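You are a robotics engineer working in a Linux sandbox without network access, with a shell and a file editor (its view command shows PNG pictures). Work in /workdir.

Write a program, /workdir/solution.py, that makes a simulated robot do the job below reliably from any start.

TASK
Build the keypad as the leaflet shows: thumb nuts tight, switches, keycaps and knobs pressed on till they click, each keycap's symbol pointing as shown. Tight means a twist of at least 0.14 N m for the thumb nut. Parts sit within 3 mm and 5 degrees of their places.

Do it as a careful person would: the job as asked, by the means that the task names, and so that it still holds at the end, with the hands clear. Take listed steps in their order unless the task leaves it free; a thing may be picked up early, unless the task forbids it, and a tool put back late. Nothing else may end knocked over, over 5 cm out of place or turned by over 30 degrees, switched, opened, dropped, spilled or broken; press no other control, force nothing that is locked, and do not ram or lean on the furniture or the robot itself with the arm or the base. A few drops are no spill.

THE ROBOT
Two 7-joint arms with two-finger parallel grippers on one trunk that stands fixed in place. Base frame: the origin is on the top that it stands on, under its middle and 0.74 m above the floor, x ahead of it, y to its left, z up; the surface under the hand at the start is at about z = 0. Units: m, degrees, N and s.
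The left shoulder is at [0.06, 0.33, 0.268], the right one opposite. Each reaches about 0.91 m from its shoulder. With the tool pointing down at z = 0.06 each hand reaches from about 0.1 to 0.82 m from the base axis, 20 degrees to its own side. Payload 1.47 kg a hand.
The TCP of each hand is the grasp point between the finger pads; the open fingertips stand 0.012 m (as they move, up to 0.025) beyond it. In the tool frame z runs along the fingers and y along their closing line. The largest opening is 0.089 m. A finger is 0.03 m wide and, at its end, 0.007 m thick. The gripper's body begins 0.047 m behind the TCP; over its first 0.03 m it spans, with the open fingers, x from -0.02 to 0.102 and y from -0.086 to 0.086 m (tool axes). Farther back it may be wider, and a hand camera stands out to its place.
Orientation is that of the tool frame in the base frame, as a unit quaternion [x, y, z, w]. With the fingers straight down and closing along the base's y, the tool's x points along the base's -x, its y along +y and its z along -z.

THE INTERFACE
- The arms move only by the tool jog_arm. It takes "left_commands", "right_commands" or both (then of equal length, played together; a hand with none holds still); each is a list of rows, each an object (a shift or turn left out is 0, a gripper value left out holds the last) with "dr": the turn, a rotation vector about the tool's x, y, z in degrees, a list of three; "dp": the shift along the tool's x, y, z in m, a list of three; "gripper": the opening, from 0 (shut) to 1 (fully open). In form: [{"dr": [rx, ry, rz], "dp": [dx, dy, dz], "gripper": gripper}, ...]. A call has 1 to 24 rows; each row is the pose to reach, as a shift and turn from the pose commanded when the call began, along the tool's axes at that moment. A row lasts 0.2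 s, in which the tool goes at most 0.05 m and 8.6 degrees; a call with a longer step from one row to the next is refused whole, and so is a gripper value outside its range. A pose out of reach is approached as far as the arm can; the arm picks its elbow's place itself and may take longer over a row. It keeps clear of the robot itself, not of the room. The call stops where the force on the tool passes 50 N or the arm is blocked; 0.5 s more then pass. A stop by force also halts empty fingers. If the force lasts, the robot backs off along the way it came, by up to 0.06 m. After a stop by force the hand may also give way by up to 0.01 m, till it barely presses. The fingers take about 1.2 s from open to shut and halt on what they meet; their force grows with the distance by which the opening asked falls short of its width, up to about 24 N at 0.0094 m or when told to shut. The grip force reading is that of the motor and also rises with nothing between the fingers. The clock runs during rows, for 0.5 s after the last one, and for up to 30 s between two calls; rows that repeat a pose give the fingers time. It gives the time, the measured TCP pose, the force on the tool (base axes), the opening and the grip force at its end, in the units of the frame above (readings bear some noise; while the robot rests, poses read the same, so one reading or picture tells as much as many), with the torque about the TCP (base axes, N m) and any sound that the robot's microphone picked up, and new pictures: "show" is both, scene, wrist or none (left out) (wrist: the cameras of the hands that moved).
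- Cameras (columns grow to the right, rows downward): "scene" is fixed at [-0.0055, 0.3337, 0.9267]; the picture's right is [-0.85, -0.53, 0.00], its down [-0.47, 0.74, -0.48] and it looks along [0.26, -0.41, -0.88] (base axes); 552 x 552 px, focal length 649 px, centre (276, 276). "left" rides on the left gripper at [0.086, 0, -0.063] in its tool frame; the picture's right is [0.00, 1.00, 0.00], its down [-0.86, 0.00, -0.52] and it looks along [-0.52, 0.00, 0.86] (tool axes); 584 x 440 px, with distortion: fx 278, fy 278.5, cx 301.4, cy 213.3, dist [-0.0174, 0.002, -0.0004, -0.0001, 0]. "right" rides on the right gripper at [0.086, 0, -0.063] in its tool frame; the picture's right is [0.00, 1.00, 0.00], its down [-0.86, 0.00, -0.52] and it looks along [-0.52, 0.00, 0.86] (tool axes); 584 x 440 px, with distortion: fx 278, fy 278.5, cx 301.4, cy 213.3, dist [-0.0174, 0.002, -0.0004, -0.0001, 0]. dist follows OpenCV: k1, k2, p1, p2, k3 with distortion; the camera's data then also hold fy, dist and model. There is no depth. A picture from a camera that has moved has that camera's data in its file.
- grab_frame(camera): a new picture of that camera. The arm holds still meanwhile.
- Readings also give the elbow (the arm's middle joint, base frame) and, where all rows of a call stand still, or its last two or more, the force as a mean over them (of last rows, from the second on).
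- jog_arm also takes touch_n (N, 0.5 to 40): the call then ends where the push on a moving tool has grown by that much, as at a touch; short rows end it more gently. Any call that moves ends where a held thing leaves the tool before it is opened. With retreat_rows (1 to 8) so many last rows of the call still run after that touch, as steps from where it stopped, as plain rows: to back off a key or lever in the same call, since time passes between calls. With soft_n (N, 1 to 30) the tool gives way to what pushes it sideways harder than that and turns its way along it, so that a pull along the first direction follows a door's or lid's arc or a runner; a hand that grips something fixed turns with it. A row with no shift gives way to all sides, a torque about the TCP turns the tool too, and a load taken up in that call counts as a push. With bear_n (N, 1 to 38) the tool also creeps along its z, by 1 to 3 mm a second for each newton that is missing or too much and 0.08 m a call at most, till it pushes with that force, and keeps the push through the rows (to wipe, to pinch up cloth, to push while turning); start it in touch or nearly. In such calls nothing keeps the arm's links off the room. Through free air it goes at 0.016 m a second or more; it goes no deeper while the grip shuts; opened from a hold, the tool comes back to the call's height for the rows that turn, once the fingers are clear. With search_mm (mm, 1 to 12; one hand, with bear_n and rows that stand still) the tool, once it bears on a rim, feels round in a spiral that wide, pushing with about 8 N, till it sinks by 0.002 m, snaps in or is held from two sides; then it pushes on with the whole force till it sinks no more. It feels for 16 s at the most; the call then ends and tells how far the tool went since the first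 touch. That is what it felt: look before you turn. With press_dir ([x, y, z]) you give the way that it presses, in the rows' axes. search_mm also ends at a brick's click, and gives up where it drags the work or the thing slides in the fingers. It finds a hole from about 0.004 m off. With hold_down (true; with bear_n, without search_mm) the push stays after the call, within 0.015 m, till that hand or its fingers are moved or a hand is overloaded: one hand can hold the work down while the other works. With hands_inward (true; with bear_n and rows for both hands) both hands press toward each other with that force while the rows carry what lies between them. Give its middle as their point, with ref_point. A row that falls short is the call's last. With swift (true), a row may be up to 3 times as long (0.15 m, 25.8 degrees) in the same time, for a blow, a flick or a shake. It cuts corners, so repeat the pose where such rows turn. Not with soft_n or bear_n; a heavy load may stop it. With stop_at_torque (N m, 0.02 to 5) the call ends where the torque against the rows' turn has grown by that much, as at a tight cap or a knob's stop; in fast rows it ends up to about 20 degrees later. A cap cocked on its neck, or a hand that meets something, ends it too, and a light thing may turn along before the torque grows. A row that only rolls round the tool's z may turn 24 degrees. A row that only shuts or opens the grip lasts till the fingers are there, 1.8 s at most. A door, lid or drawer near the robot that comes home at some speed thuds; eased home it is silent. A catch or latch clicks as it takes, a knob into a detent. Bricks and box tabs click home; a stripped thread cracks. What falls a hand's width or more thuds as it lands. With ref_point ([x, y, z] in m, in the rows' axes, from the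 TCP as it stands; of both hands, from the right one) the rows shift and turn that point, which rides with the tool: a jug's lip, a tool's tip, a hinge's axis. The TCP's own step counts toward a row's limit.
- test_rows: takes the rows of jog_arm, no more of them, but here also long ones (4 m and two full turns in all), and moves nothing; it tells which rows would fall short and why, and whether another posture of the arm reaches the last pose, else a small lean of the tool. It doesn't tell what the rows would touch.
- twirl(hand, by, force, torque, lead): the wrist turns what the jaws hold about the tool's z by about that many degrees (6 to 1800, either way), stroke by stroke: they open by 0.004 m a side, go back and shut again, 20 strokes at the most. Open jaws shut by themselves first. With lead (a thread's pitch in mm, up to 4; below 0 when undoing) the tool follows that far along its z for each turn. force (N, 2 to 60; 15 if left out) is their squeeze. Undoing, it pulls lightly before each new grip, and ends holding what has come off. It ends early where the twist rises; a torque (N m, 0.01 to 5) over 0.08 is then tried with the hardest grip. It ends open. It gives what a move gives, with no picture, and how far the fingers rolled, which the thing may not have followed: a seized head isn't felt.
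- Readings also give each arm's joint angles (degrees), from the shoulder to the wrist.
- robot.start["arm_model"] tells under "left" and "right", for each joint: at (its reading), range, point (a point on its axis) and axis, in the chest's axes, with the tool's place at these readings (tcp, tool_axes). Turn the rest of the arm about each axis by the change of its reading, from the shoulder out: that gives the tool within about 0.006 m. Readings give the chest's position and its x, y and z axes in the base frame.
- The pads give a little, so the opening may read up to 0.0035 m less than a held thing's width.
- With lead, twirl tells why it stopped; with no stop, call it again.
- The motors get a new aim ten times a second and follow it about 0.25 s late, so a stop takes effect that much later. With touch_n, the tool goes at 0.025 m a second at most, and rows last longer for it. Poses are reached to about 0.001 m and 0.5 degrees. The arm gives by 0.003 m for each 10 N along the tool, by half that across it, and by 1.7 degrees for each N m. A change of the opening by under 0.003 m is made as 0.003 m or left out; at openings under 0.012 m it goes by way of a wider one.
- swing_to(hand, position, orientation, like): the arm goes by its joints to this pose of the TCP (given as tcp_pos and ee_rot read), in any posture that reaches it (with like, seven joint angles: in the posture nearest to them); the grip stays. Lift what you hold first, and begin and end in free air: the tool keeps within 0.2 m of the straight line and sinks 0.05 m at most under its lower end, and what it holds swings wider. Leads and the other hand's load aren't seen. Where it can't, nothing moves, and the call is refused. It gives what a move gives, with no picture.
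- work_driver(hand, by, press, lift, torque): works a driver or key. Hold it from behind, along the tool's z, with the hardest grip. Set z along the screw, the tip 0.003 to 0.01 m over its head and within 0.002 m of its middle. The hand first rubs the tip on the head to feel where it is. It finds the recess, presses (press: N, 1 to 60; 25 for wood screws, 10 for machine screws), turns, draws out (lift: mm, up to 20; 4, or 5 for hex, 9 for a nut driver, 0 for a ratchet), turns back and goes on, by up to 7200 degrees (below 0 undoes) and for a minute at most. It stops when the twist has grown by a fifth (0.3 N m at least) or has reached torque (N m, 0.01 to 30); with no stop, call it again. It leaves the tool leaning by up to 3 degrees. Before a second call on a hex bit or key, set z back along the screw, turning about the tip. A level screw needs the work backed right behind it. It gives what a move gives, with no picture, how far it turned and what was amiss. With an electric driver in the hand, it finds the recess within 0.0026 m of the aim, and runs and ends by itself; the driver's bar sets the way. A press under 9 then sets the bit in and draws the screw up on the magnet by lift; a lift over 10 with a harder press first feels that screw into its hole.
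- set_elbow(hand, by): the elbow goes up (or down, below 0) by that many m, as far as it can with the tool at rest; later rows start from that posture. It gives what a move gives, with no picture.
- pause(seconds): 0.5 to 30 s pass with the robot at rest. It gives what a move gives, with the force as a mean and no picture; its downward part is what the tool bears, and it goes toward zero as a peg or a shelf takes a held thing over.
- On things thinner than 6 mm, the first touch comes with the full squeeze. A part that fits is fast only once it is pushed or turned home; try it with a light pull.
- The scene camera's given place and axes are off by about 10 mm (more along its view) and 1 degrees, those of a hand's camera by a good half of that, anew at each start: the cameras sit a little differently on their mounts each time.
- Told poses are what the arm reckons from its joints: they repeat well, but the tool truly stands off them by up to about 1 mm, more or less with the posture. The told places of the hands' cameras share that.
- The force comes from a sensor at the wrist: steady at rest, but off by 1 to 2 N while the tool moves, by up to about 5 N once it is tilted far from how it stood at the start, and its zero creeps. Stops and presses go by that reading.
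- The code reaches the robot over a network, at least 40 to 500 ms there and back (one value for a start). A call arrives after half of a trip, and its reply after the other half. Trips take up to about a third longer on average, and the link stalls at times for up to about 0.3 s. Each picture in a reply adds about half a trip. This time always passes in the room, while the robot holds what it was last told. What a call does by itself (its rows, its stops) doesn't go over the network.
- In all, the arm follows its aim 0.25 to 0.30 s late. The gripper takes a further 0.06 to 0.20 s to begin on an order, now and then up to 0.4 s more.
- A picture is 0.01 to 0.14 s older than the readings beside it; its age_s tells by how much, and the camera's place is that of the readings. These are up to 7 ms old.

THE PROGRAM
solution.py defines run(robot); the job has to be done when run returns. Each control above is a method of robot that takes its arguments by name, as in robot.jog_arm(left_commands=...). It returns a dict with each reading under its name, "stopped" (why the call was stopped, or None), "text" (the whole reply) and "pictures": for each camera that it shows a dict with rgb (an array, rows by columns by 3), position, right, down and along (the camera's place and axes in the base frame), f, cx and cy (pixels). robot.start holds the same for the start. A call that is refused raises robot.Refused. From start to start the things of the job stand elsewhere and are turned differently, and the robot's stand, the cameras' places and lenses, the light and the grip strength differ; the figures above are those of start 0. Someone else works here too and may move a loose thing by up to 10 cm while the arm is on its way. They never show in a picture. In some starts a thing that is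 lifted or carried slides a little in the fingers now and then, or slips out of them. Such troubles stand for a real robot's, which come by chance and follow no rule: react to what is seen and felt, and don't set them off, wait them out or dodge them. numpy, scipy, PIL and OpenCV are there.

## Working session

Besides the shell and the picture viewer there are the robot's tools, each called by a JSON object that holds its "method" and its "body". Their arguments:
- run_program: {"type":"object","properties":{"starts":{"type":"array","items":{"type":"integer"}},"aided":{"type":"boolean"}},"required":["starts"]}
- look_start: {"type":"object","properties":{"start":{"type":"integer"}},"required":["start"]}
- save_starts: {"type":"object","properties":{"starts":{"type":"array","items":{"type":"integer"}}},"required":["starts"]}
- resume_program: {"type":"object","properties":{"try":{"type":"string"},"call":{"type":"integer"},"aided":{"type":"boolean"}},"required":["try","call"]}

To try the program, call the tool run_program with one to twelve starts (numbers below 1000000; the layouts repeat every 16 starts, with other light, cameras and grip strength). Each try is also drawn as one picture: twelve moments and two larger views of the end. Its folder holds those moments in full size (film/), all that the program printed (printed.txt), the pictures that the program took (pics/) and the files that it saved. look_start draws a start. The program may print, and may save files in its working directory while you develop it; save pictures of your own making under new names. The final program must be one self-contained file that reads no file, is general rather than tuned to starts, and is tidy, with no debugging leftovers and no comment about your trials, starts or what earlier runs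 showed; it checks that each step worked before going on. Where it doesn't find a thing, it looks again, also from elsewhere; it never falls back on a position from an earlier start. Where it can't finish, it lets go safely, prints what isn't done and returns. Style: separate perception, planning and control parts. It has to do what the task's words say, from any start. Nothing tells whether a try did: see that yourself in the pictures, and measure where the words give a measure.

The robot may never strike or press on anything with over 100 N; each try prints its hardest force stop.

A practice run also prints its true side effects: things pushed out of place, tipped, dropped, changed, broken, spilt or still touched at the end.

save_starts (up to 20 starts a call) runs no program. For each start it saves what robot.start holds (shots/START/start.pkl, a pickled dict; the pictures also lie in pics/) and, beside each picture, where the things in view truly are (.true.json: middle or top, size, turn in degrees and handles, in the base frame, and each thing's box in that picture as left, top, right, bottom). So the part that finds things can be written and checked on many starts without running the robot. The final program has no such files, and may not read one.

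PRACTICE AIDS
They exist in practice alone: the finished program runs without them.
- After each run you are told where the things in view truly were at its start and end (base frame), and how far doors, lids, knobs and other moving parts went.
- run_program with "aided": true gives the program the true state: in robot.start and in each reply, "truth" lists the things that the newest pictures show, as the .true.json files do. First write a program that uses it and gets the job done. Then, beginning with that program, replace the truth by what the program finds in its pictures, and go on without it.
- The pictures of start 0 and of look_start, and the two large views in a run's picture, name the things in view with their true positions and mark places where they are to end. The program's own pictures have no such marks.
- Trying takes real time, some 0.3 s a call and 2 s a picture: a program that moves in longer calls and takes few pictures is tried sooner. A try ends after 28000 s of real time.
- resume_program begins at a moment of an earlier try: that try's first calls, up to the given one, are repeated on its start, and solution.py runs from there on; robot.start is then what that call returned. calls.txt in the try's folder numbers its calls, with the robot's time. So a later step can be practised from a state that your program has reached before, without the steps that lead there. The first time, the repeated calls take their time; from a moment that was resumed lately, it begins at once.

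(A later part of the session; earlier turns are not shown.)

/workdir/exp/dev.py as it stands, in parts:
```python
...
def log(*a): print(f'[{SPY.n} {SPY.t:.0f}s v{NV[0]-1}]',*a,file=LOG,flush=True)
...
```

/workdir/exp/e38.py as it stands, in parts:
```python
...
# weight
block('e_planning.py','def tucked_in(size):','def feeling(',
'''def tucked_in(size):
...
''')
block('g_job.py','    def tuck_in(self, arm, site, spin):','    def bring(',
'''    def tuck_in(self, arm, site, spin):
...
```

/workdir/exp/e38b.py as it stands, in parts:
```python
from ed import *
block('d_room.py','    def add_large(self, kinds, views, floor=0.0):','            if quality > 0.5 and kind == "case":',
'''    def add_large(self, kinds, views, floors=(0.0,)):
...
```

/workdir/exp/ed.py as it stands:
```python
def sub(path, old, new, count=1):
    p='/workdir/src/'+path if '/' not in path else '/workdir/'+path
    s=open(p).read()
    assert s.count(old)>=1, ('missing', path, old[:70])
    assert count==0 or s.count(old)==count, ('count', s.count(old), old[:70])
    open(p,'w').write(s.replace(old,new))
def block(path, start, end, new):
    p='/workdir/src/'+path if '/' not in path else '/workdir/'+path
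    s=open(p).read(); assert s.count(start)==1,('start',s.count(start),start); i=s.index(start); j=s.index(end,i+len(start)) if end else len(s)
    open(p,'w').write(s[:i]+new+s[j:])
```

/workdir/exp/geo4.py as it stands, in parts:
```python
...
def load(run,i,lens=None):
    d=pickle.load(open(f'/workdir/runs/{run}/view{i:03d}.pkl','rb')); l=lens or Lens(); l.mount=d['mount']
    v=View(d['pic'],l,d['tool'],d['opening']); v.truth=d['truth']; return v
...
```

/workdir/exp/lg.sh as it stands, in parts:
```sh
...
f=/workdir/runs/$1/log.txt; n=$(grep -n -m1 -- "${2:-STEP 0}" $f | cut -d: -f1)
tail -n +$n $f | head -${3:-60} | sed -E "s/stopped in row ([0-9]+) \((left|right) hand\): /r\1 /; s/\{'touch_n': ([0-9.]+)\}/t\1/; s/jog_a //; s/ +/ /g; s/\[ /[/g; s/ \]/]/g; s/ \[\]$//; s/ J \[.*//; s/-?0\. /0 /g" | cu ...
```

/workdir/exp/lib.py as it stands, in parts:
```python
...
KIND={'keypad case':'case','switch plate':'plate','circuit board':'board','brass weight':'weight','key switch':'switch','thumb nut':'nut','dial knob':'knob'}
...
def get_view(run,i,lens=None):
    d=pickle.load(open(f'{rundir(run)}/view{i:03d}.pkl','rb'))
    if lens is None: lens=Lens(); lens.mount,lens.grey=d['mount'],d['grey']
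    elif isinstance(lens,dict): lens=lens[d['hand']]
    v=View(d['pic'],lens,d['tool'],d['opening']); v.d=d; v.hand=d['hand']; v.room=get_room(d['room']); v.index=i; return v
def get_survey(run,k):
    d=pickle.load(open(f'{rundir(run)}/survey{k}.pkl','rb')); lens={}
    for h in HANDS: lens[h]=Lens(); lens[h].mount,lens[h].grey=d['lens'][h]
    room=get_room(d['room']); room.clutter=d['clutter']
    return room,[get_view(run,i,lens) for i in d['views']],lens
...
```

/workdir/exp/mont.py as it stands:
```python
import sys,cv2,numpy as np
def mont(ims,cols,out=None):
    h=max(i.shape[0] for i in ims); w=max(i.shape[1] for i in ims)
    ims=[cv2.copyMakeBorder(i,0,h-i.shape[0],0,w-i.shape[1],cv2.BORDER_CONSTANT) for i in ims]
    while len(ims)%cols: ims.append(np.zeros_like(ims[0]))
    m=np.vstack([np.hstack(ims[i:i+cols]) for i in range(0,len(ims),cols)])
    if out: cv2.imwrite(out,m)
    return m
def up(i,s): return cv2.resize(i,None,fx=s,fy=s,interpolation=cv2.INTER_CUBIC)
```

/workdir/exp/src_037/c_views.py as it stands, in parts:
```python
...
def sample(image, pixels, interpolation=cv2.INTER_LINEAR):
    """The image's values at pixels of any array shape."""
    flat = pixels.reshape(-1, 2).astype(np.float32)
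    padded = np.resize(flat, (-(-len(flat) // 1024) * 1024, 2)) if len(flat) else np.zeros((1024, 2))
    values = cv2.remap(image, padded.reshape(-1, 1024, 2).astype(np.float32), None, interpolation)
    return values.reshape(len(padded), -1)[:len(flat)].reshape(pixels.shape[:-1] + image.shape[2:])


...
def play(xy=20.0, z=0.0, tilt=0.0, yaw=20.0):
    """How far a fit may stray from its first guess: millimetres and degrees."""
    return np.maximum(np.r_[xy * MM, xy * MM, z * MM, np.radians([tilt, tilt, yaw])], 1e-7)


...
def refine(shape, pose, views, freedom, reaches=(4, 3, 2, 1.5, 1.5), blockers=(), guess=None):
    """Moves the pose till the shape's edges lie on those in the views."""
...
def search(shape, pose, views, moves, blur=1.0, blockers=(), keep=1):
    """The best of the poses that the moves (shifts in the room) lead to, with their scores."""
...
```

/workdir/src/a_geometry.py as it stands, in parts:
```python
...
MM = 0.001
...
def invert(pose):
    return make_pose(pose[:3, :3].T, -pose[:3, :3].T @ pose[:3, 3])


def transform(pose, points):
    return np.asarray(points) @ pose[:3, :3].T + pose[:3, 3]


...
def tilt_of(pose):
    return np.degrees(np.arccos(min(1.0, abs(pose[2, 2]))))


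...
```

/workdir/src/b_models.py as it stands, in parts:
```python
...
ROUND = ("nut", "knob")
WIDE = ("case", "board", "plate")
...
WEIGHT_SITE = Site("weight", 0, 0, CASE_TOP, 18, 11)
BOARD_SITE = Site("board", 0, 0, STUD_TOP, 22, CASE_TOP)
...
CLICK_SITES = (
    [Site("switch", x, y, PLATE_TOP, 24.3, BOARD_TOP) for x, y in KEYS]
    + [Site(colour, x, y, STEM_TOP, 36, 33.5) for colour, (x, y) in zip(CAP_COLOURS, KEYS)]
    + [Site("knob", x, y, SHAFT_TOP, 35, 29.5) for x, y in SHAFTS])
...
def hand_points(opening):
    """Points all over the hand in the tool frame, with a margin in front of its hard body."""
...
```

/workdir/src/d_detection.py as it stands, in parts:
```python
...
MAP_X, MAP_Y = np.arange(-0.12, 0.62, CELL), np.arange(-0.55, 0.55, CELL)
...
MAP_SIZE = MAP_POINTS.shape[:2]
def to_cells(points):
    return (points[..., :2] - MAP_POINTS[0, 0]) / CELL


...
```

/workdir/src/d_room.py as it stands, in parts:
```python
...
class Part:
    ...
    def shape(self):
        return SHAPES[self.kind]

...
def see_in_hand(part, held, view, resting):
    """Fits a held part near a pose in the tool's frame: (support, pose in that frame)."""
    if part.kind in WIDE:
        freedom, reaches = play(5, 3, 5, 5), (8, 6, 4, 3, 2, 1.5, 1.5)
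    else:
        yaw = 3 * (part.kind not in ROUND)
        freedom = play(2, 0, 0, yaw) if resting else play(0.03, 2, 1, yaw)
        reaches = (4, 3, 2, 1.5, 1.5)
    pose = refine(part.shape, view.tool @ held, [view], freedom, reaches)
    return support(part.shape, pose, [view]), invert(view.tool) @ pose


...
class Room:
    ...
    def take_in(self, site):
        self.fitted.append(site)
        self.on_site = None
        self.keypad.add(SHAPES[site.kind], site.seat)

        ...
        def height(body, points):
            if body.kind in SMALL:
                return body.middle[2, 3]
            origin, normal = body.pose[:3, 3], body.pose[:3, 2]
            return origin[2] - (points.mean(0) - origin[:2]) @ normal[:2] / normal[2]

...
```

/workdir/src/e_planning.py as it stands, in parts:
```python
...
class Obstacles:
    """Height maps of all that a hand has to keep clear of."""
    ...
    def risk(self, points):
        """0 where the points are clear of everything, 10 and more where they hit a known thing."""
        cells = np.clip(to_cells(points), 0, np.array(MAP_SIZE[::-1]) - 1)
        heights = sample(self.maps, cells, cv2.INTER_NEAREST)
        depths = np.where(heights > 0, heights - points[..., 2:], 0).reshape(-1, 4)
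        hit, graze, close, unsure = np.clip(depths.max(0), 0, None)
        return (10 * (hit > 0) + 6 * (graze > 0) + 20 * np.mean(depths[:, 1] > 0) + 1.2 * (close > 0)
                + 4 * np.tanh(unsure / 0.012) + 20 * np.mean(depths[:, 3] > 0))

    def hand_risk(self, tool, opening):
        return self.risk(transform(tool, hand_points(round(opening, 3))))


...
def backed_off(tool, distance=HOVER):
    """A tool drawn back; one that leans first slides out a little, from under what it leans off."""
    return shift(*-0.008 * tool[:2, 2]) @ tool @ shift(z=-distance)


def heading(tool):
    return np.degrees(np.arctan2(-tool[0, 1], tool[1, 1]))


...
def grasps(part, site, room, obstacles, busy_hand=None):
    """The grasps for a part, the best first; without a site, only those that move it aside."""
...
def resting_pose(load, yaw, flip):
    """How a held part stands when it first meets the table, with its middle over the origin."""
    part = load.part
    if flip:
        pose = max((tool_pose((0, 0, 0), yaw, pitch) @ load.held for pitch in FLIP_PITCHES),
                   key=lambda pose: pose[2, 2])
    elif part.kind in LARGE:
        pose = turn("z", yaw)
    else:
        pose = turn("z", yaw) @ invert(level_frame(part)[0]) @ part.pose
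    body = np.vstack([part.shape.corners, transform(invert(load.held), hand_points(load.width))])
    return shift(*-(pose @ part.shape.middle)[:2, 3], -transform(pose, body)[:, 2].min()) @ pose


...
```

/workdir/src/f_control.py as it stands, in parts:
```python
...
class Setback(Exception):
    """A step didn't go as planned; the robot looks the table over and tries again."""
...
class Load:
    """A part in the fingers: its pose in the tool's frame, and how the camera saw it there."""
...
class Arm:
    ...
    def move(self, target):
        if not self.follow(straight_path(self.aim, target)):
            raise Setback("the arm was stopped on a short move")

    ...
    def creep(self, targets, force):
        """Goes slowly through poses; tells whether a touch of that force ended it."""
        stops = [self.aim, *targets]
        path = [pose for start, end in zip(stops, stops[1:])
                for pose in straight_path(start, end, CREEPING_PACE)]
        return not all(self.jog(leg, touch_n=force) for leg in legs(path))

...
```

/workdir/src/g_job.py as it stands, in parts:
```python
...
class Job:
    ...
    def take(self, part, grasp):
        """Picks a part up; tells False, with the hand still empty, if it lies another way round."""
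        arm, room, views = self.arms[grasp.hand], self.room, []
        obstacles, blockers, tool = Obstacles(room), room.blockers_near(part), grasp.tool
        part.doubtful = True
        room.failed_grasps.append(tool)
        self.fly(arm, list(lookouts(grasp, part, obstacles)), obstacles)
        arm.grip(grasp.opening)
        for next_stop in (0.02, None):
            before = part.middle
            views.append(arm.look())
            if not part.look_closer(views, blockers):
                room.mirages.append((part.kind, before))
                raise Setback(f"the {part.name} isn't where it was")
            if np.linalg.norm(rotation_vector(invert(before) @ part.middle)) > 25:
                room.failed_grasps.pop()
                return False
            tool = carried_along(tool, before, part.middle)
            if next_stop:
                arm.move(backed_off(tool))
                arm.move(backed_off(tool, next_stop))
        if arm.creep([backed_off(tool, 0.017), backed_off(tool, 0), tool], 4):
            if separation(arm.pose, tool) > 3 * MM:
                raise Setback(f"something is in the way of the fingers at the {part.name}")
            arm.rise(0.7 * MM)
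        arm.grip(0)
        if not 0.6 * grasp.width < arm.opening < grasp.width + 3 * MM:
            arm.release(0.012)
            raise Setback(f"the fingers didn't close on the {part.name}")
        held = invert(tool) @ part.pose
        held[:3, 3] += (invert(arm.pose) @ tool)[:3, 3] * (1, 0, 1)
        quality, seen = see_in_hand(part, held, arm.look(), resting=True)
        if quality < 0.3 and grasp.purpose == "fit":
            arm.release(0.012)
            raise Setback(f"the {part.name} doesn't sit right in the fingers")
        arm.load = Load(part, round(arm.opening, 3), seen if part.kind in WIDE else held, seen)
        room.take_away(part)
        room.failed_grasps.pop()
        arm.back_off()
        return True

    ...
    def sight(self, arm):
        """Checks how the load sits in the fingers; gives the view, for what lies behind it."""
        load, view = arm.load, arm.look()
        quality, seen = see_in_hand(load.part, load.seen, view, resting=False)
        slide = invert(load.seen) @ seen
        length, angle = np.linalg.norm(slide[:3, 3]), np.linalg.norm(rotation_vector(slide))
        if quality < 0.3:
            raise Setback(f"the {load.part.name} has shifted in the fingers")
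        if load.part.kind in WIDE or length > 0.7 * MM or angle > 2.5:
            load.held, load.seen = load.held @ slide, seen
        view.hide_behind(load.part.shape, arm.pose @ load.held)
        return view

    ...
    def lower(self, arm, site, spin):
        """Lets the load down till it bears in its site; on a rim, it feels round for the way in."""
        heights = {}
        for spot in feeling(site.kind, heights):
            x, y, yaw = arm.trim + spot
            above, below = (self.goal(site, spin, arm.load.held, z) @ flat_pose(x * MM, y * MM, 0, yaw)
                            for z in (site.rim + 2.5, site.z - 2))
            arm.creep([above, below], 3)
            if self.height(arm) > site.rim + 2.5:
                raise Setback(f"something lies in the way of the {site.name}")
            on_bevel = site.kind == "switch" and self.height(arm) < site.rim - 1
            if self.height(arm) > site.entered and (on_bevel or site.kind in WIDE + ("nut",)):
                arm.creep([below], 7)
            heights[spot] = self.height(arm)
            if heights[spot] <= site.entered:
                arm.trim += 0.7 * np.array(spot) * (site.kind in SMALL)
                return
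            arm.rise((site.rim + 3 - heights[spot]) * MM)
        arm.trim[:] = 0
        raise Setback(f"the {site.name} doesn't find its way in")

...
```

```bash
cd /workdir; f=runs/039_start17/log.txt; n=$(grep -n "doesn't find" $f | head -1 | cut -d: -f1); sed -n "$((n-27)),$((n+40))p" $f | grep -v "short r\|short l" | sed -E "s/stopped in row ([0-9]+) \((left|right) hand\): /r\1 /; s/\{'touch_n': ([0-9.]+)\}/t\1/; s/jog_a //; s/ +/ /g; s/\[ /[/g; s/ \]/]/g; s/ \[\]$//; s/-?0\. /0 /g" | cut -c1-170 | awk 'NR<16 || NR>26' | head -42
```

```text
[694 1225s v139] STEP 21 click_on ('knob', 44, -16) call 694
[699 1235s v139] CHOOSE knob [312.11 -187.86 0.03 0.] right fit cost 2.9 head -180 wrist 151 tilt 0 open 34 spin 90 span 0.214
[703 1240s v140] closer knob True sup 0.70 d [-0.12 -0.11 -0.04 0 0 0.] z -0.0 col 1.00 
[706 1244s v141] closer knob True sup 0.74 d [0.02 -0.02 -0.01 0 0 0.] z -0.0 col 1.00 
[707 1246s v141] r t4 z 28.8 F [-0.1, 0.3, -0.5] w 33.7
[709 1248s v142] inhand knob rest sup 0.68 d(tool) [0.84 0.07 -0.] [0 0 -0.] 
[714 1252s v143] inhand knob air sup 0.77 d(tool) [0 0 0.12] [-0.05 0.31 0.] 
[714 1252s v143] track True sup 0.62 d [0.87 -0.63 -0.51 0.2] z -0.7
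[715 1254s v143] r t3 z 66.1 F [-0.4, 0.3, -0.5] w 20.1 part [43.96 -15.76 37.96 -0.34 -0.23 90.1] ['r5 touch']
[717 1257s v143] r t3 z 65.9 F [-0.5, 0.1, 0.1] w 20.1 part [43.91 -16.41 37.76 -0.23 -0.12 90.1] ['r5 touch']
[719 1259s v143] r t3 z 66.6 F [-0.4, 0.2, 0.0] w 20.1 part [44.08 -14.65 38.46 -0.12 0.11 89.99] ['r4 touch']
[721 1262s v143] r t3 z 65.8 F [-0.2, 0.0, -0.2] w 20.1 part [43.89 -16.09 37.66 0 0.11 90.11] ['r4 touch']
[723 1264s v143] r t3 z 65.7 F [0.0, 0.5, -0.4] w 20.1 part [44.38 -15.54 37.56 -0.12 0.11 90.11] ['r4 touch']
[725 1266s v143] r t3 z 66.0 F [-0.2, 0.3, -0.5] w 20.1 part [44.08 -15.25 37.86 -0.12 0.11 90.11] ['r4 touch']
[727 1269s v143] r t3 z 65.3 F [-0.1, 0.2, -0.4] w 20.1 part [44.58 -15.64 37.16 -0.12 0.11 90.11] ['r5 touch']
[751 1299s v143] r t3 z 65.5 F [-0.5, 0.3, 0.0] w 19.1 part [45.59 -14.04 37.36 -0.11 -0.12 90.11] ['r5 touch']
[752 1300s v143] SETBACK the knob doesn't find its way in
[757 1313s v143] r t2 z 29.5 F [-0.4, 0.1, 1.0] w 19.1 part [31.57 -83.46 1.36 0.05 -0.34 105.27] ['r8 touch']
[759 1315s v143] SET DOWN knob [264.13 -82.05 0 0 0 14.82] 
[811 1373s v159] track True sup 0.71 d [0.39 -0.37 -0.12 -0.27] z -0.8
[811 1373s v159] inspect knob none
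[820 1403s v162] ROUND knob True views [160, 161, 162] sup 0.75 col 1.00 from [263.15 -82.02 7.49] to [264.06 -81.03 7.65] tilt 0 
[820 1403s v162] SURVEY 3 cpu 27 views 16 mem 408 case [347.47 -51.57 -0.79 -90.72] missing {} odd
[821 1403s v162] CHOOSE knob [264.06 -81.03 0.15 -6.47] left fit cost 2.8 head -6 wrist 57 tilt 0 open 34 spin 90 span 0.383
[825 1411s v163] closer knob True sup 0.74 d [0.08 0 -0.15 0 0 -0.] z 0.0 col 1.00 
[828 1414s v164] closer knob True sup 0.70 d [0.28 -0.1 0 0 0 -0.] z -0.0 col 1.00 
[829 1416s v164] l t4 z 29.0 F [-0.4, -0.2, -0.6] w 34.0
[831 1418s v165] inhand knob rest sup 0.73 d(tool) [-0.23 0 -0.] [0 0 -0.] 
[836 1421s v166] inhand knob air sup 0.70 d(tool) [0 0 -0.04] [0 -0.24 0.] 
[836 1421s v166] track True sup 0.65 d [-0.84 0.43 1. -0.19] z 0.2
[837 1424s v166] l t3 z 65.4 F [-0.5, -0.1, -0.7] w 20.1 part [44.32 -15.67 36.19 -0.23 0 90.33] ['r6 touch']
[839 1427s v166] l t3 z 58.9 F [-0.2, 0.0, 0.1] w 20.1 part [44.62 -15.37 29.69 -0.23 0 90.33] ['r6 touch']
[840 1428s v166] l {} z 58.8 F [-0.5, -0.4, 3.0] w 20.1 part [44.33 -15.12 29.59 -0.11 -0.23 90.33]
[841 1430s v166] l {} z 58.7 F [-0.3, 1.4, 8.5] w 20.1 part [44.59 -15.1 29.49 0.12 -0.34 89.76]
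[842 1431s v166] l {} z 58.7 F [-0.7, 0.9, 11.7] w 20.1 part [44.75 -15.04 29.5 0.23 -0.46 89.76]
[843 1432s v166] l {} z 57.6 F [0.7, 0.1, 15.0] w 20.1 part [44.41 -15.33 28.4 0.46 -0.57 89.76] ['heard: snap']
[844 1433s v166] l {} z 57.7 F [1.4, -1.8, -0.9] w 20.1 part [44.55 -15.3 28.5 0.12 -0.46 89.76]
[844 1433s v166] PRESSED 22 True
[847 1435s v167] track True sup 0.64 d [-0.33 -0.1 -0.15 -0.21] z 0.1
[847 1435s v167] inspect knob [0.71 0.01 0.35 0 0 0.] sup 0.73 col 1.00 
[852 1444s v167] END real 1862 cpu 185
```

```bash
cd /workdir; cat > exp/ar.sh <<'EOF'
#!/bin/bash
# ar.sh run pattern before after [width] [nth]: compact log around a line
f=/workdir/runs/$1/log.txt; n=$(grep -n -- "$2" $f | sed -n "${6:-1}p" | cut -d: -f1); a=$((n-$3)); [ $a -lt 1 ] && a=1
sed -n "$a,$((n+$4))p" $f | grep -v "short r\|short l" | sed -E "s/stopped in row ([0-9]+) \((left|right) hand\): /r\1 /; s/\{'touch_n': ([0-9.]+)\}/t\1/; s/jog_a //; s/ +/ /g; s/\[ /[/g; s/ \]/]/g; s/ \[\]$//; s/-?0\. /0 /g; s/ [0-9]+s v/ v/; s/ odd \[.*//" | cut -c1-${5:-170}
EOF
chmod +x exp/ar.sh; exp/ar.sh 039_start23 "lies in the way" 8 22; echo; exp/ar.sh 039_start22 "in the way" 4 24
```

```text
[727 v154] inhand yellow rest sup 0.68 d(tool) [-0.23 0.07 0.] [0 0 -0.02] true d[-0.47 0.25 0.82] yaw 101.0 tilt 0
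[733 v155] inhand yellow air sup 0.39 d(tool) [0 0 -0.25] [0.18 0.88 0.] true d[0.49 -0.21 -4.14] yaw -88.0 tilt 0
[733 v155] track True sup 0.75 d [-0.12 0.03 -0.27 0.06] z -0.5
[734 v155] r t3 z 66.7 F [-0.7, 0.5, 0.8] w 16.0 part [4.14 17.92 39.04 0 -0.16 0.28] ['r4 touch']
[736 v155] r t3 z 67.1 F [-0.3, -0.3, 1.3] w 16.0 part [3.35 18.05 39.44 0 -0.16 0.28] ['r3 touch']
[738 v155] r t3 z 66.7 F [0.2, 1.0, 0.5] w 16.0 part [3.94 17.83 39.04 0 -0.16 0.12] ['r3 touch']
[740 v155] r t3 z 66.5 F [0.2, 0.3, 1.5] w 16.0 part [3.48 17.89 38.84 0.08 -0.24 0.2] ['r4 touch']
[742 v155] r t3 z 67.3 F [-0.2, 0.4, 0.5] w 16.0 part [3.73 17.64 39.64 0 -0.16 0.28] ['r3 touch']
[742 v155] SETBACK something lies in the way of the yellow keycap
[747 v155] r t2 z 32.2 F [-0.7, 0.2, 1.6] w 16.0 part [54.91 -78.94 4.54 0.02 -0.16 12.72] ['r7 touch']
[749 v155] SET DOWN yellow [179.67 -9.29 0 0 0 -75.3] 
[801 v171] track True sup 0.71 d [-0.07 -0.6 -0.05 -0.05] z -0.5
[801 v171] inspect yellow none
[810 v174] ROUND yellow True views [172, 173, 174] sup 0.61 col 0.86 from [179.89 -10.24 5.21] to [180.03 -9.28 5.33] tilt 0 true d[-0.03 0.28 0.67] yaw -75.0 tilt 0
[810 v174] SURVEY 5 cpu 33 views 16 mem 404 case [256.06 48.36 -0.5 -88.06] missing {} odd
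[811 v174] CHOOSE yellow [180.03 -9.28 0.13 -75.72] left fit cost 0.1 head 104 wrist 175 tilt 0 open 32 spin 0 span 0.284
[815 v175] closer yellow True sup 0.74 d [0.14 -0.13 -0.13 0 0 0.26] z 0.0 col 0.85 true d[0.05 0.45 0.79] yaw -75.0 tilt 0 sym [0.96 0.79]
[818 v176] closer yellow True sup 0.46 d [-0.47 -0.14 0 0 0 0.01] z 0.0 col 0.78 true d[0.31 0.03 0.8] yaw -75.0 tilt 0 sym [0.71 0.64]
[819 v176] l t4 z 26.8 F [-0.5, 0.6, -0.3] w 31.6
[821 v177] inhand yellow rest sup 0.75 d(tool) [0.01 -0.09 0.] [0 0 1.4] true d[0.28 -0.96 0.8] yaw -75.0 tilt 0
[826 v178] inhand yellow air sup 0.73 d(tool) [0 0 0.07] [0.15 0.72 -1.24] true d[-0.34 -0.89 0.37] yaw -88.0 tilt 0
[826 v178] track True sup 0.76 d [-0.04 0.91 0.28 -0.15] z -0.2
[827 v178] l t3 z 61.4 F [-0.4, 0.9, 1.0] w 17.7 part [3.56 17.72 34.72 0.16 0 -0.16] ['r5 touch']
[828 v178] l {} z 61.2 F [0.0, 2.0, 6.6] w 17.7 part [3.6 17.65 34.52 0.24 -0.08 -0.]
[829 v178] l {} z 60.3 F [-0.4, 1.1, 8.6] w 17.7 part [3.44 17.8 33.62 0.32 -0.17 -0.] ['heard: snap']
[830 v178] l {} z 60.3 F [-0.3, 0.6, 0.2] w 17.7 part [3.37 17.82 33.62 0.16 0 -0.16]
[830 v178] PRESSED 22 True
[833 v179] track True sup 0.74 d [-0.03 -0.2 0.34 0.08] z 0.1
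[833 v179] inspect yellow [-0.1 0.03 0.2 0 0 -0.21] sup 0.80 col 0.69 true d[0.08 -0.15 -0.02] yaw -88.0 tilt 0
[833 v179] STEP 17 click_on ('white', -52, -18) call 833
[834 v179] CHOOSE white [161.24 46.13 -0.01 -129.79] left fit cost 0.0 head 50 wrist 121 tilt 0 open 32 spin 0 span 0.225

[100 v22] CHOOSE board [478.33 16.05 10.83 91.91] left fit cost 5.8 head 92 wrist 124 tilt 19 open 52 spin 0 span 0.500
[104 v23] closer board True sup 0.94 d [0.41 -1.5 0.21 0.8 -0.09 0.07] z 10.5 col 0.87 true d[0.15 0.37 -0.12] yaw 92.0 tilt 20
[107 v24] closer board True sup 0.94 d [0.07 -0.12 -0.15 -0.08 -0.02 0.] z 10.4 col 0.87 true d[0.11 0.3 0.06] yaw 92.0 tilt 20
[108 v24] l t4 z 59.9 F [-1.0, 0.5, 1.2] w 51.5 ['r3 touch']
[108 v24] SETBACK something is in the way of the fingers at the board
[160 v40] track True sup 0.78 d [-1.5 -0.3 -0.14 0.21] z 0.3
[160 v40] inspect board none
[160 v40] SURVEY 2 cpu 70 views 16 mem 408 case [282.71 48.58 0.31 -90.94] missing {}
[161 v40] CHOOSE board [478.27 16.7 10.72 92.11] right fit cost 4.2 head 92 wrist 50 tilt 19 open 52 spin 0 span 0.569
[165 v41] closer board True sup 0.94 d [0.21 -1.61 -0.94 0.8 0.05 0.08] z 9.3 col 0.93 true d[0.45 -0.07 1.12] yaw 92.0 tilt 20
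[168 v42] closer board True sup 0.93 d [-0.06 -0.12 0.25 -0.01 0.07 -0.01] z 9.5 col 0.91 true d[0.25 -0.03 0.93] yaw 92.0 tilt 20
[169 v42] r t4 z 58.3 F [-0.5, -0.7, 0.1] w 52.0 ['r3 touch']
[169 v42] SETBACK something is in the way of the fingers at the board
[173 v42] swing r {} z 219.7 F [-0.4, -0.5, 0.0] w 52.0
[224 v58] track True sup 0.65 d [0.7 0.16 0.11 0.11] z 0.4
[224 v58] inspect board none
[224 v58] SURVEY 3 cpu 64 views 16 mem 428 case [282.86 47.88 0.42 -90.82] missing {}
[227 v58] swing l {} z 219.2 F [0.4, 0.1, 0.1] w 88.8
[228 v58] CHOOSE board [478.96 16.59 9.38 92.14] left move cost 5.6 head -88 wrist 304 tilt 19 open 46 spin 0 span 0.502
[232 v59] closer board True sup 0.89 d [0 -0.43 1.4 0.51 -0.05 -0.28] z 10.6 col 0.89 true d[0.15 0.28 -0.14] yaw 92.0 tilt 20
[235 v60] closer board True sup 0.88 d [-0.04 0.09 0.18 0.06 0.06 0.05] z 10.8 col 0.89 true d[0.16 0.31 -0.34] yaw 92.0 tilt 20
[236 v60] l t4 z 41.7 F [0.5, -0.1, 0.0] w 46.5
[238 v61] inhand board rest sup 0.89 d(tool) [-0.52 -0.05 0.28] [0.3 0.08 -0.17] true d[0.5 0.96 -0.38] yaw 92.0 tilt 20
[243 v61] l t2 z 34.6 F [0.0, 0.3, 0.4] w 38.0 part [214.45 -27.43 0.35 0.03 0.11 45.93] ['r8 touch']
[245 v61] SET DOWN board [252.34 -166.18 0 0 0 -44.89] 
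[251 v61] swing r {} z 220.0 F [-0.3, -0.4, -0.1] w 88.8
[252 v61] CHOOSE board [252.34 -166.18 0 -44.89] right fit cost 0.5 head -45 wrist 284 tilt 0 open 52 spin 0 span 0.184
[256 v62] closer board True sup 0.93 d [-0.28 0.28 -0.11 0 0 0.31] z -0.1 col 1.00 true d[-0.34 0.78 1.01] yaw -45.0 tilt 0
[259 v63] closer board True sup 0.91 d [-0.12 0.18 -0.04 0 0 -0.08] z -0.1 col 0.97 true d[-0.38 0.57 1.05] yaw -45.0 tilt 0
```

```bash
cd /workdir; cat exp/vw.py | head -12; python3 exp/vw.py 039_start22 2 1 - 23 24 41 42; grep -n "CHOOSE board" -A4 runs/033_start6/log.txt | cut -c1-170 | head -8
```

```text
import sys,glob,cv2,pickle; sys.path.insert(0,'/workdir/exp')
from mont import *
# vw.py run cols scale crop idx...
import os; run=f'/workdir/runs/{sys.argv[1]}'; run=run if os.path.isdir(run) else sorted(glob.glob(run+'*'))[-1]; cols=int(sys.argv[2]); S=float(sys.argv[3]); c=[int(x) for x in sys.argv[4].split(',')] if sys.argv[4]!='-' else [0,0,584,440]; ims=[]
idx=[]
for a in sys.argv[5:]:
    idx+=list(range(int(a.split('-')[0]),int(a.split('-')[1])+1)) if '-' in a else [int(a)]
for i in idx:
    try: d=pickle.load(open(f'{run}/view{i:03d}.pkl','rb'))
    except FileNotFoundError: continue
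    im=d['pic']['rgb'] if 'rgb' in d['pic'] else cv2.imdecode(d['png'],1)
    im=(255*(im[c[1]:c[3],c[0]:c[2],::-1]/255.)**0.7).astype(np.uint8); im=cv2.resize(im,None,fx=S,fy=S,interpolation=cv2.INTER_CUBIC if S>=1 else cv2.INTER_AREA); cv2.putText(im,f"{i} n{d['n']}",(4,16),0,0.55,(0,255,255),1); ims.append(im)
22:[100 136s v22] CHOOSE board [479.37  17.43   9.29  92.4 ] left fit cost 5.8 head 92 wrist 125 tilt 19 open 52 spin 0 span 0.501
23-[104 144s v23]   closer board True sup 0.92 d [ 0.51 -0.55  0.08  0.74 -0.06 -0.22] z 9.2 col 0.87 true d[ 0.04 -1.06  1.24] yaw 92.0 tilt 20
24-[107 146s v24]   closer board True sup 0.90 d [-0.18  0.07  0.05  0.06  0.03  0.08] z 9.3 col 0.85 true d[ 0.07 -0.89  1.17] yaw 92.0 tilt 20
25-[108 147s v24]    jog_a l {'touch_n': 4} z 60.1 F [0.0, -0.4, 0.1] w 52.4  ['stopped in row 2 (left hand): touch']
26-[108 147s v24] SETBACK something is in the way of the fingers at the board
--
30:[162 197s v40] CHOOSE board [479.58  17.04   8.72  92.33] right move cost 6.9 head 2 wrist 319 tilt 19 open 20 spin 0 span 0.559
31-[167 233s v41]   closer board True sup 0.74 d [-0.34  0.23  1.02  0.56 -0.15 -0.01] z 9.8 col 0.80 true d[0.27 0.19 0.66] yaw 92.0 tilt 20
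```

View /workdir/v/a.png

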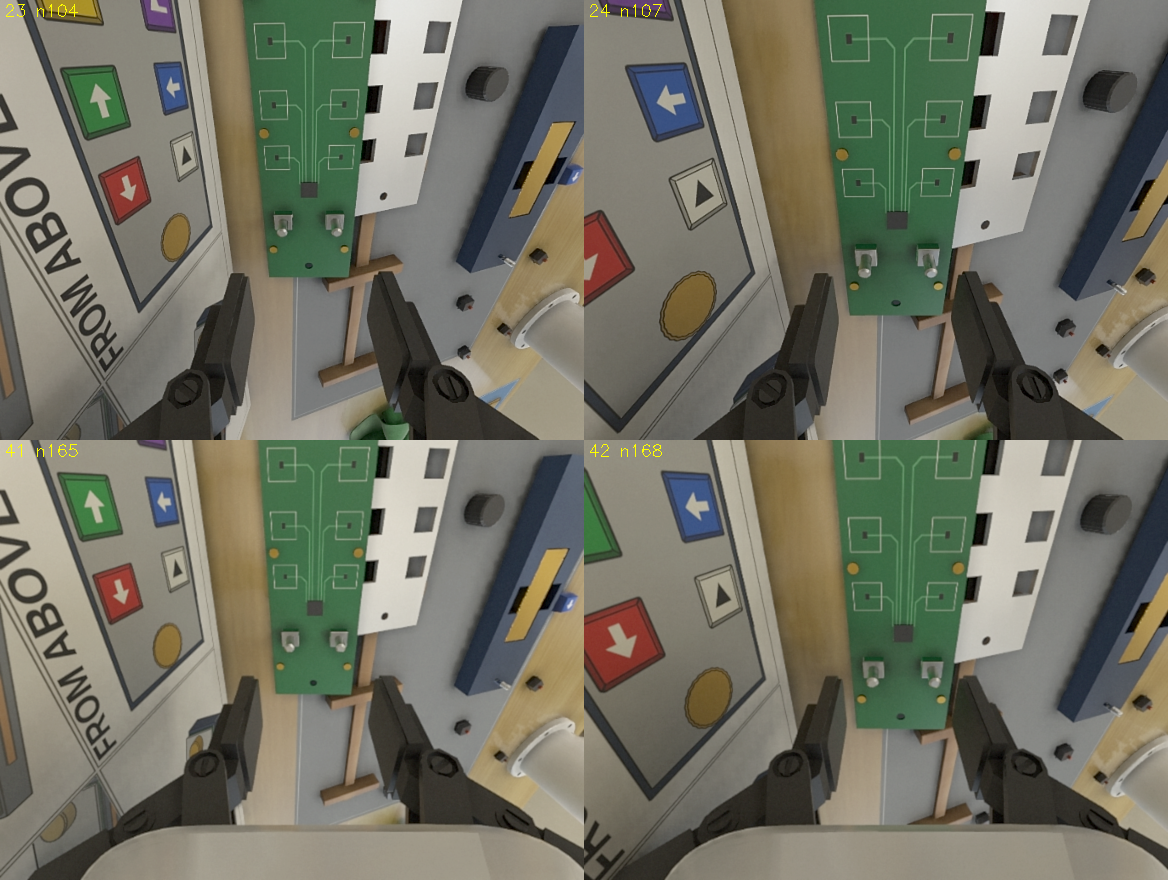

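```bash
cd /workdir/exp; cat > t39.py <<'EOF'
from lib import *
room,V,lens=get_survey('039_start22',1)
names={}
for i in range(0,170,3):
    try: v=get_view('039_start22',i)
    except FileNotFoundError: break
    for t in v.d['truth'] or []:
        if t['name'] not in KIND and 'keycap' not in t['name']: names[t['name']]={k:t[k] for k in t if k in('centre','size','yaw','tilt')}
print(names)
b=[p for p in room.loose if p.kind=='board'][0]; room.take_in(WEIGHT_SITE); ob=Obstacles(room,b)
def deep(tool,o):
    P=transform(tool,hand_points(round(o,3))); h=sample(ob.maps,np.clip(to_cells(P),0,np.array(MAP_SIZE[::-1])-1),cv2.INTER_NEAREST)[:,3]; d=np.where(h>0,h-P[:,2],0); i=d.argmax(); return '%.0f at %s tool %s'%(d[i]*1e3,P[i]*1e3,hand_points(round(o,3))[i]*1e3)
for g in grasps(b,BOARD_SITE,room,ob,'left')[:10]:
    print(g.hand,g.purpose,'%.1f'%g.cost,'head %.0f tilt %.0f'%(heading(g.tool),tilt_of(g.tool)),'risk %.1f'%ob.hand_risk(g.tool,g.opening),deep(g.tool,g.opening),'|',deep(backed_off(g.tool),g.opening))
r=np.argmin(abs(MAP_Y-0.06)); print(np.c_[MAP_X,room.clutter[r]][380::10].T*1e3)
EOF
python3 t39.py; ls ../shots | head -3; python3 -c "
import json,glob
for f in glob.glob('/workdir/shots/6/pics/*scene*.true.json')[:1]:
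    d=json.load(open(f)); d=d if isinstance(d,list) else d.get('things',d)
    print([t['name'] for t in d])"
```

```text
{}
left fit 5.8 head 92 tilt 19 risk 4.8 37 at [565.92  85.21  57.42] tool [-22. -70. -41.] | 23 at [587.32  51.17 109.65] tool [ 13. -70. -41.]
right fit 6.4 head 92 tilt 19 risk 4.8 37 at [565.92  85.21  57.42] tool [-22. -70. -41.] | 23 at [587.32  51.17 109.65] tool [ 13. -70. -41.]
left move 6.5 head 2 tilt 19 risk 0.0 0 at [478.21  70.12  18.66] tool [-15.    10.    25.19] | 0 at [498.45  71.05  70.74] tool [-15.    10.    25.19]
left move 6.7 head 2 tilt 19 risk 0.0 0 at [508.5   71.08   8.37] tool [-15.    10.    25.19] | 0 at [518.09  71.68  64.06] tool [-3.75 10.   25.19]
left move 6.7 head 2 tilt 7 risk 0.0 0 at [480.35  70.21  24.53] tool [-15.    10.    25.19] | 0 at [487.75  70.74  79.14] tool [-15.    10.    25.19]
left move 6.8 head 2 tilt 7 risk 0.0 0 at [510.63  71.18  14.24] tool [-15.    10.    25.19] | 0 at [518.03  71.7   68.85] tool [-15.    10.    25.19]
left move 6.9 head -178 tilt 5 risk 0.0 0 at [451.38  49.25  28.12] tool [-15.    10.    25.19] | 0 at [445.62  49.34  82.89] tool [-15.    10.    25.19]
left move 6.9 head 2 tilt 5 risk 0.0 0 at [480.57  70.25  30.77] tool [-15.    10.    25.19] | 0 at [474.81  70.33  85.54] tool [-15.    10.    25.19]
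left move 7.0 head 2 tilt 5 risk 0.0 0 at [510.86  71.21  20.48] tool [-15.    10.    25.19] | 0 at [505.09  71.3   75.25] tool [-15.    10.    25.19]
left move 7.1 head 2 tilt 15 risk 0.0 0 at [479.2   70.23  36.1 ] tool [-15.    10.    25.19] | 0 at [462.63  69.94  89.16] tool [-15.    10.    25.19]
[[450.  465.  480.  495.  510.  525.  540.  555.  570.  585.  600.  615. ]
 [  0.    0.    0.    0.    0.   18.8  45.8  72.8  99.8 126.8 153.8 180.8]]
0
1
10
['keypad case', 'brass weight', 'circuit board', 'switch plate', 'thumb nut', 'thumb nut', 'key switch', 'key switch', 'key switch', 'key switch', 'key switch', 'key switch', 'red keycap', 'green keycap', 'yellow keycap', 'white keycap']
```

```bash
cd /workdir/exp; cat > inh.py <<'EOF'
import re,sys,glob,collections,numpy as np
R=collections.defaultdict(list)
for f in sorted(sum((glob.glob('/workdir/runs/%s/log.txt'%g) for g in sys.argv[1:]),[])):
    rest=None
    for l in open(f):
        m=re.search(r"\[(\d+) .*inhand (\w+) (rest|air) sup ([\d.]+) d\(tool\) \[(.*?)\] \[(.*?)\]",l)
        if not m: continue
        k=m.group(2); k='cap' if k in('red','green','yellow','white','blue','purple') else k
        if m.group(3)=='rest': rest=float(m.group(4)); rd=m.group(5)
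        else:
            d=np.array(m.group(5).split(),float); a=np.array(m.group(6).split(),float); q=float(m.group(4)); R[k].append((rest,q,*d,*a))
            if q<0.68*rest or np.linalg.norm(d)>0.8 and k not in('board','plate'): print(f.split('/')[-2],m.group(1),k,rest,q,d,a,l.split('true')[-1].strip()[:30] if 'true' in l else '')
np.set_printoptions(precision=2,suppress=True,linewidth=200)
for k,v in R.items(): v=np.array(v); print(k,len(v),'min',v[:,:2].min(0),'med',np.median(v,0),'sd',v[:,2:].std(0))
EOF
python3 inh.py '033_*' '039_*' '031_*'
```

```text
033_start5 146 weight 0.84 0.85 [0.01 0.02 1.42] [ 0.67 -0.3   0.04] d[ 1.1  -0.21  0.15] yaw -180.
039_start21 142 weight 0.85 0.87 [ 0.   -0.01  1.  ] [-0.5   0.88  0.1 ] d[ 0.19 -0.33 -0.28] yaw 180.0
039_start23 733 cap 0.68 0.39 [ 0.    0.   -0.25] [0.18 0.88 0.  ] d[ 0.49 -0.21 -4.14] yaw -88.0
039_start26 69 weight 0.91 0.59 [-0.   -0.    0.14] [-0.19  0.2  -0.32] d[0.28 0.68 0.16] yaw -89.0 ti
039_start26 663 cap 0.69 0.55 [ 0.01 -0.    2.71] [-0.02  1.53 -0.85] 
weight 23 min [0.61 0.58] med [ 0.77  0.78  0.   -0.01 -0.12 -0.32 -0.43 -0.07] sd [0.01 0.01 0.42 0.48 0.36 0.23]
board 42 min [0.91 0.91] med [ 0.94  0.94 -0.01  0.    0.02 -0.01 -0.02  0.  ] sd [0.04 0.03 0.11 0.07 0.13 0.02]
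plate 42 min [0.86 0.83] med [0.92 0.91 0.01 0.   0.   0.01 0.   0.01] sd [0.02 0.02 0.02 0.04 0.02 0.01]
nut 47 min [0.61 0.63] med [ 0.78  0.77  0.    0.   -0.15 -0.01 -0.41  0.  ] sd [0.   0.   0.18 0.13 0.52 0.  ]
switch 112 min [0.4  0.46] med [ 0.62  0.69  0.    0.    0.09  0.03  0.78 -0.06] sd [0.   0.   0.18 0.17 0.7  0.55]
cap 88 min [0.49 0.39] med [0.66 0.71 0.   0.   0.11 0.06 0.89 0.14] sd [0.   0.   0.31 0.42 0.63 1.12]
knob 31 min [0.6  0.56] med [ 0.7   0.71  0.    0.   -0.02  0.02 -0.22  0.  ] sd [0.   0.   0.1  0.15 0.3  0.  ]
```

```bash
cd /workdir/exp; cat > e40.py <<'EOF'
from ed import *
block('d_room.py','''        yaw = 3 * (part.kind not in ROUND)
''','''    pose = refine(part.shape, view.tool''','''        freedom = play(2, 0, 0, 0) if resting else play(0.03, 2, 1, 0)  # The jaws keep it square.
        reaches = (4, 3, 2, 1.5, 1.5)
''')
sub('g_job.py','''        if quality < 0.3:
            raise Setback(f"the {load.part.name} has shifted''','''        if quality < 0.3 or abs(arm.opening - load.width) > 1.2 * MM:
            raise Setback(f"the {load.part.name} has shifted''')
sub('g_job.py','Load(part, round(arm.opening, 3), seen','Load(part, arm.opening, seen')
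sub('e_planning.py','''    body = np.vstack([part.shape.corners, transform(invert(load.held), hand_points(load.width))])
''','''    hand = transform(invert(load.held), hand_points(round(load.width, 3)))
    body = np.vstack([part.shape.corners, hand])
''')
sub('g_job.py','''            on_bevel = site.kind == "switch" and self.height(arm) < site.rim - 1
            if self.height(arm) > site.entered and (on_bevel or site.kind in WIDE + ("nut",)):
                arm.creep([below], 7)
''','''            may_slide = site.kind in WIDE + ("nut",) or self.height(arm) < site.rim - 1
            if may_slide and self.height(arm) > site.entered:
                arm.creep([below], 9 if site in CLICK_SITES else 7)
''')
sub('e_planning.py','''+ 4 * np.tanh(unsure / 0.012) + 20 * np.mean(depths[:, 3] > 0))''','''+ 4 * np.tanh(unsure / 0.012) + unsure / 0.012 + 20 * np.mean(depths[:, 3] > 0))''')
block('g_job.py','''        for next_stop in (0.02, None):''','''            before = part.middle''','''        for last_look in (False, True):
''')
sub('g_job.py','''            if next_stop:
                arm.move(backed_off(tool))
                arm.move(backed_off(tool, next_stop))
''','''            if not last_look:
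                arm.move(backed_off(tool))
                if arm.creep([backed_off(tool, 0.02)], 5):
                    raise Setback(f"something is in the way of the hand at the {part.name}")
''')
EOF
python3 e40.py; cd ..; sed -n '/^def play/,/^def support/p' src/c_views.py; exp/mk.sh ATTEMPTS=6
```

```text
def play(xy=20.0, z=0.0, tilt=0.0, yaw=20.0):
    """How far a fit may stray from its first guess: millimetres and degrees."""
    return np.maximum(np.r_[xy * MM, xy * MM, z * MM, np.radians([tilt, tilt, yaw])], 1e-7)


def nudge(pose, vector):
    """A pose shifted, and turned about its own origin, along the axes of the room."""
    return make_pose(small_pose(vector)[:3, :3] @ pose[:3, :3], pose[:3, 3] + vector[:3])


def refine(shape, pose, views, freedom, reaches=(4, 3, 2, 1.5, 1.5), blockers=(), guess=None):
    """Moves the pose till the shape's edges lie on those in the views."""
    guess = pose if guess is None else guess
    prior = 0.3 / freedom ** 2
    for reach in reaches:
        strayed = np.r_[pose[:3, 3] - guess[:3, 3],
                        np.radians(rotation_vector(pose @ invert(guess)))]
        normal, pull = np.diag(prior), -prior * strayed
        for view in views:
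            outline = Outline(view, shape, pose, blockers)
            offsets, weights = outline.pull(reach)
            slopes = outline.slopes(pose[:3, 3])
            normal = normal + slopes.T @ (slopes * weights[:, None])
            pull = pull + slopes.T @ (weights * offsets)
        pose = nudge(pose, np.linalg.solve(normal, pull))
    return pose


def support(shape, pose, views, blockers=(), slack=0.9, least=8.0):
```

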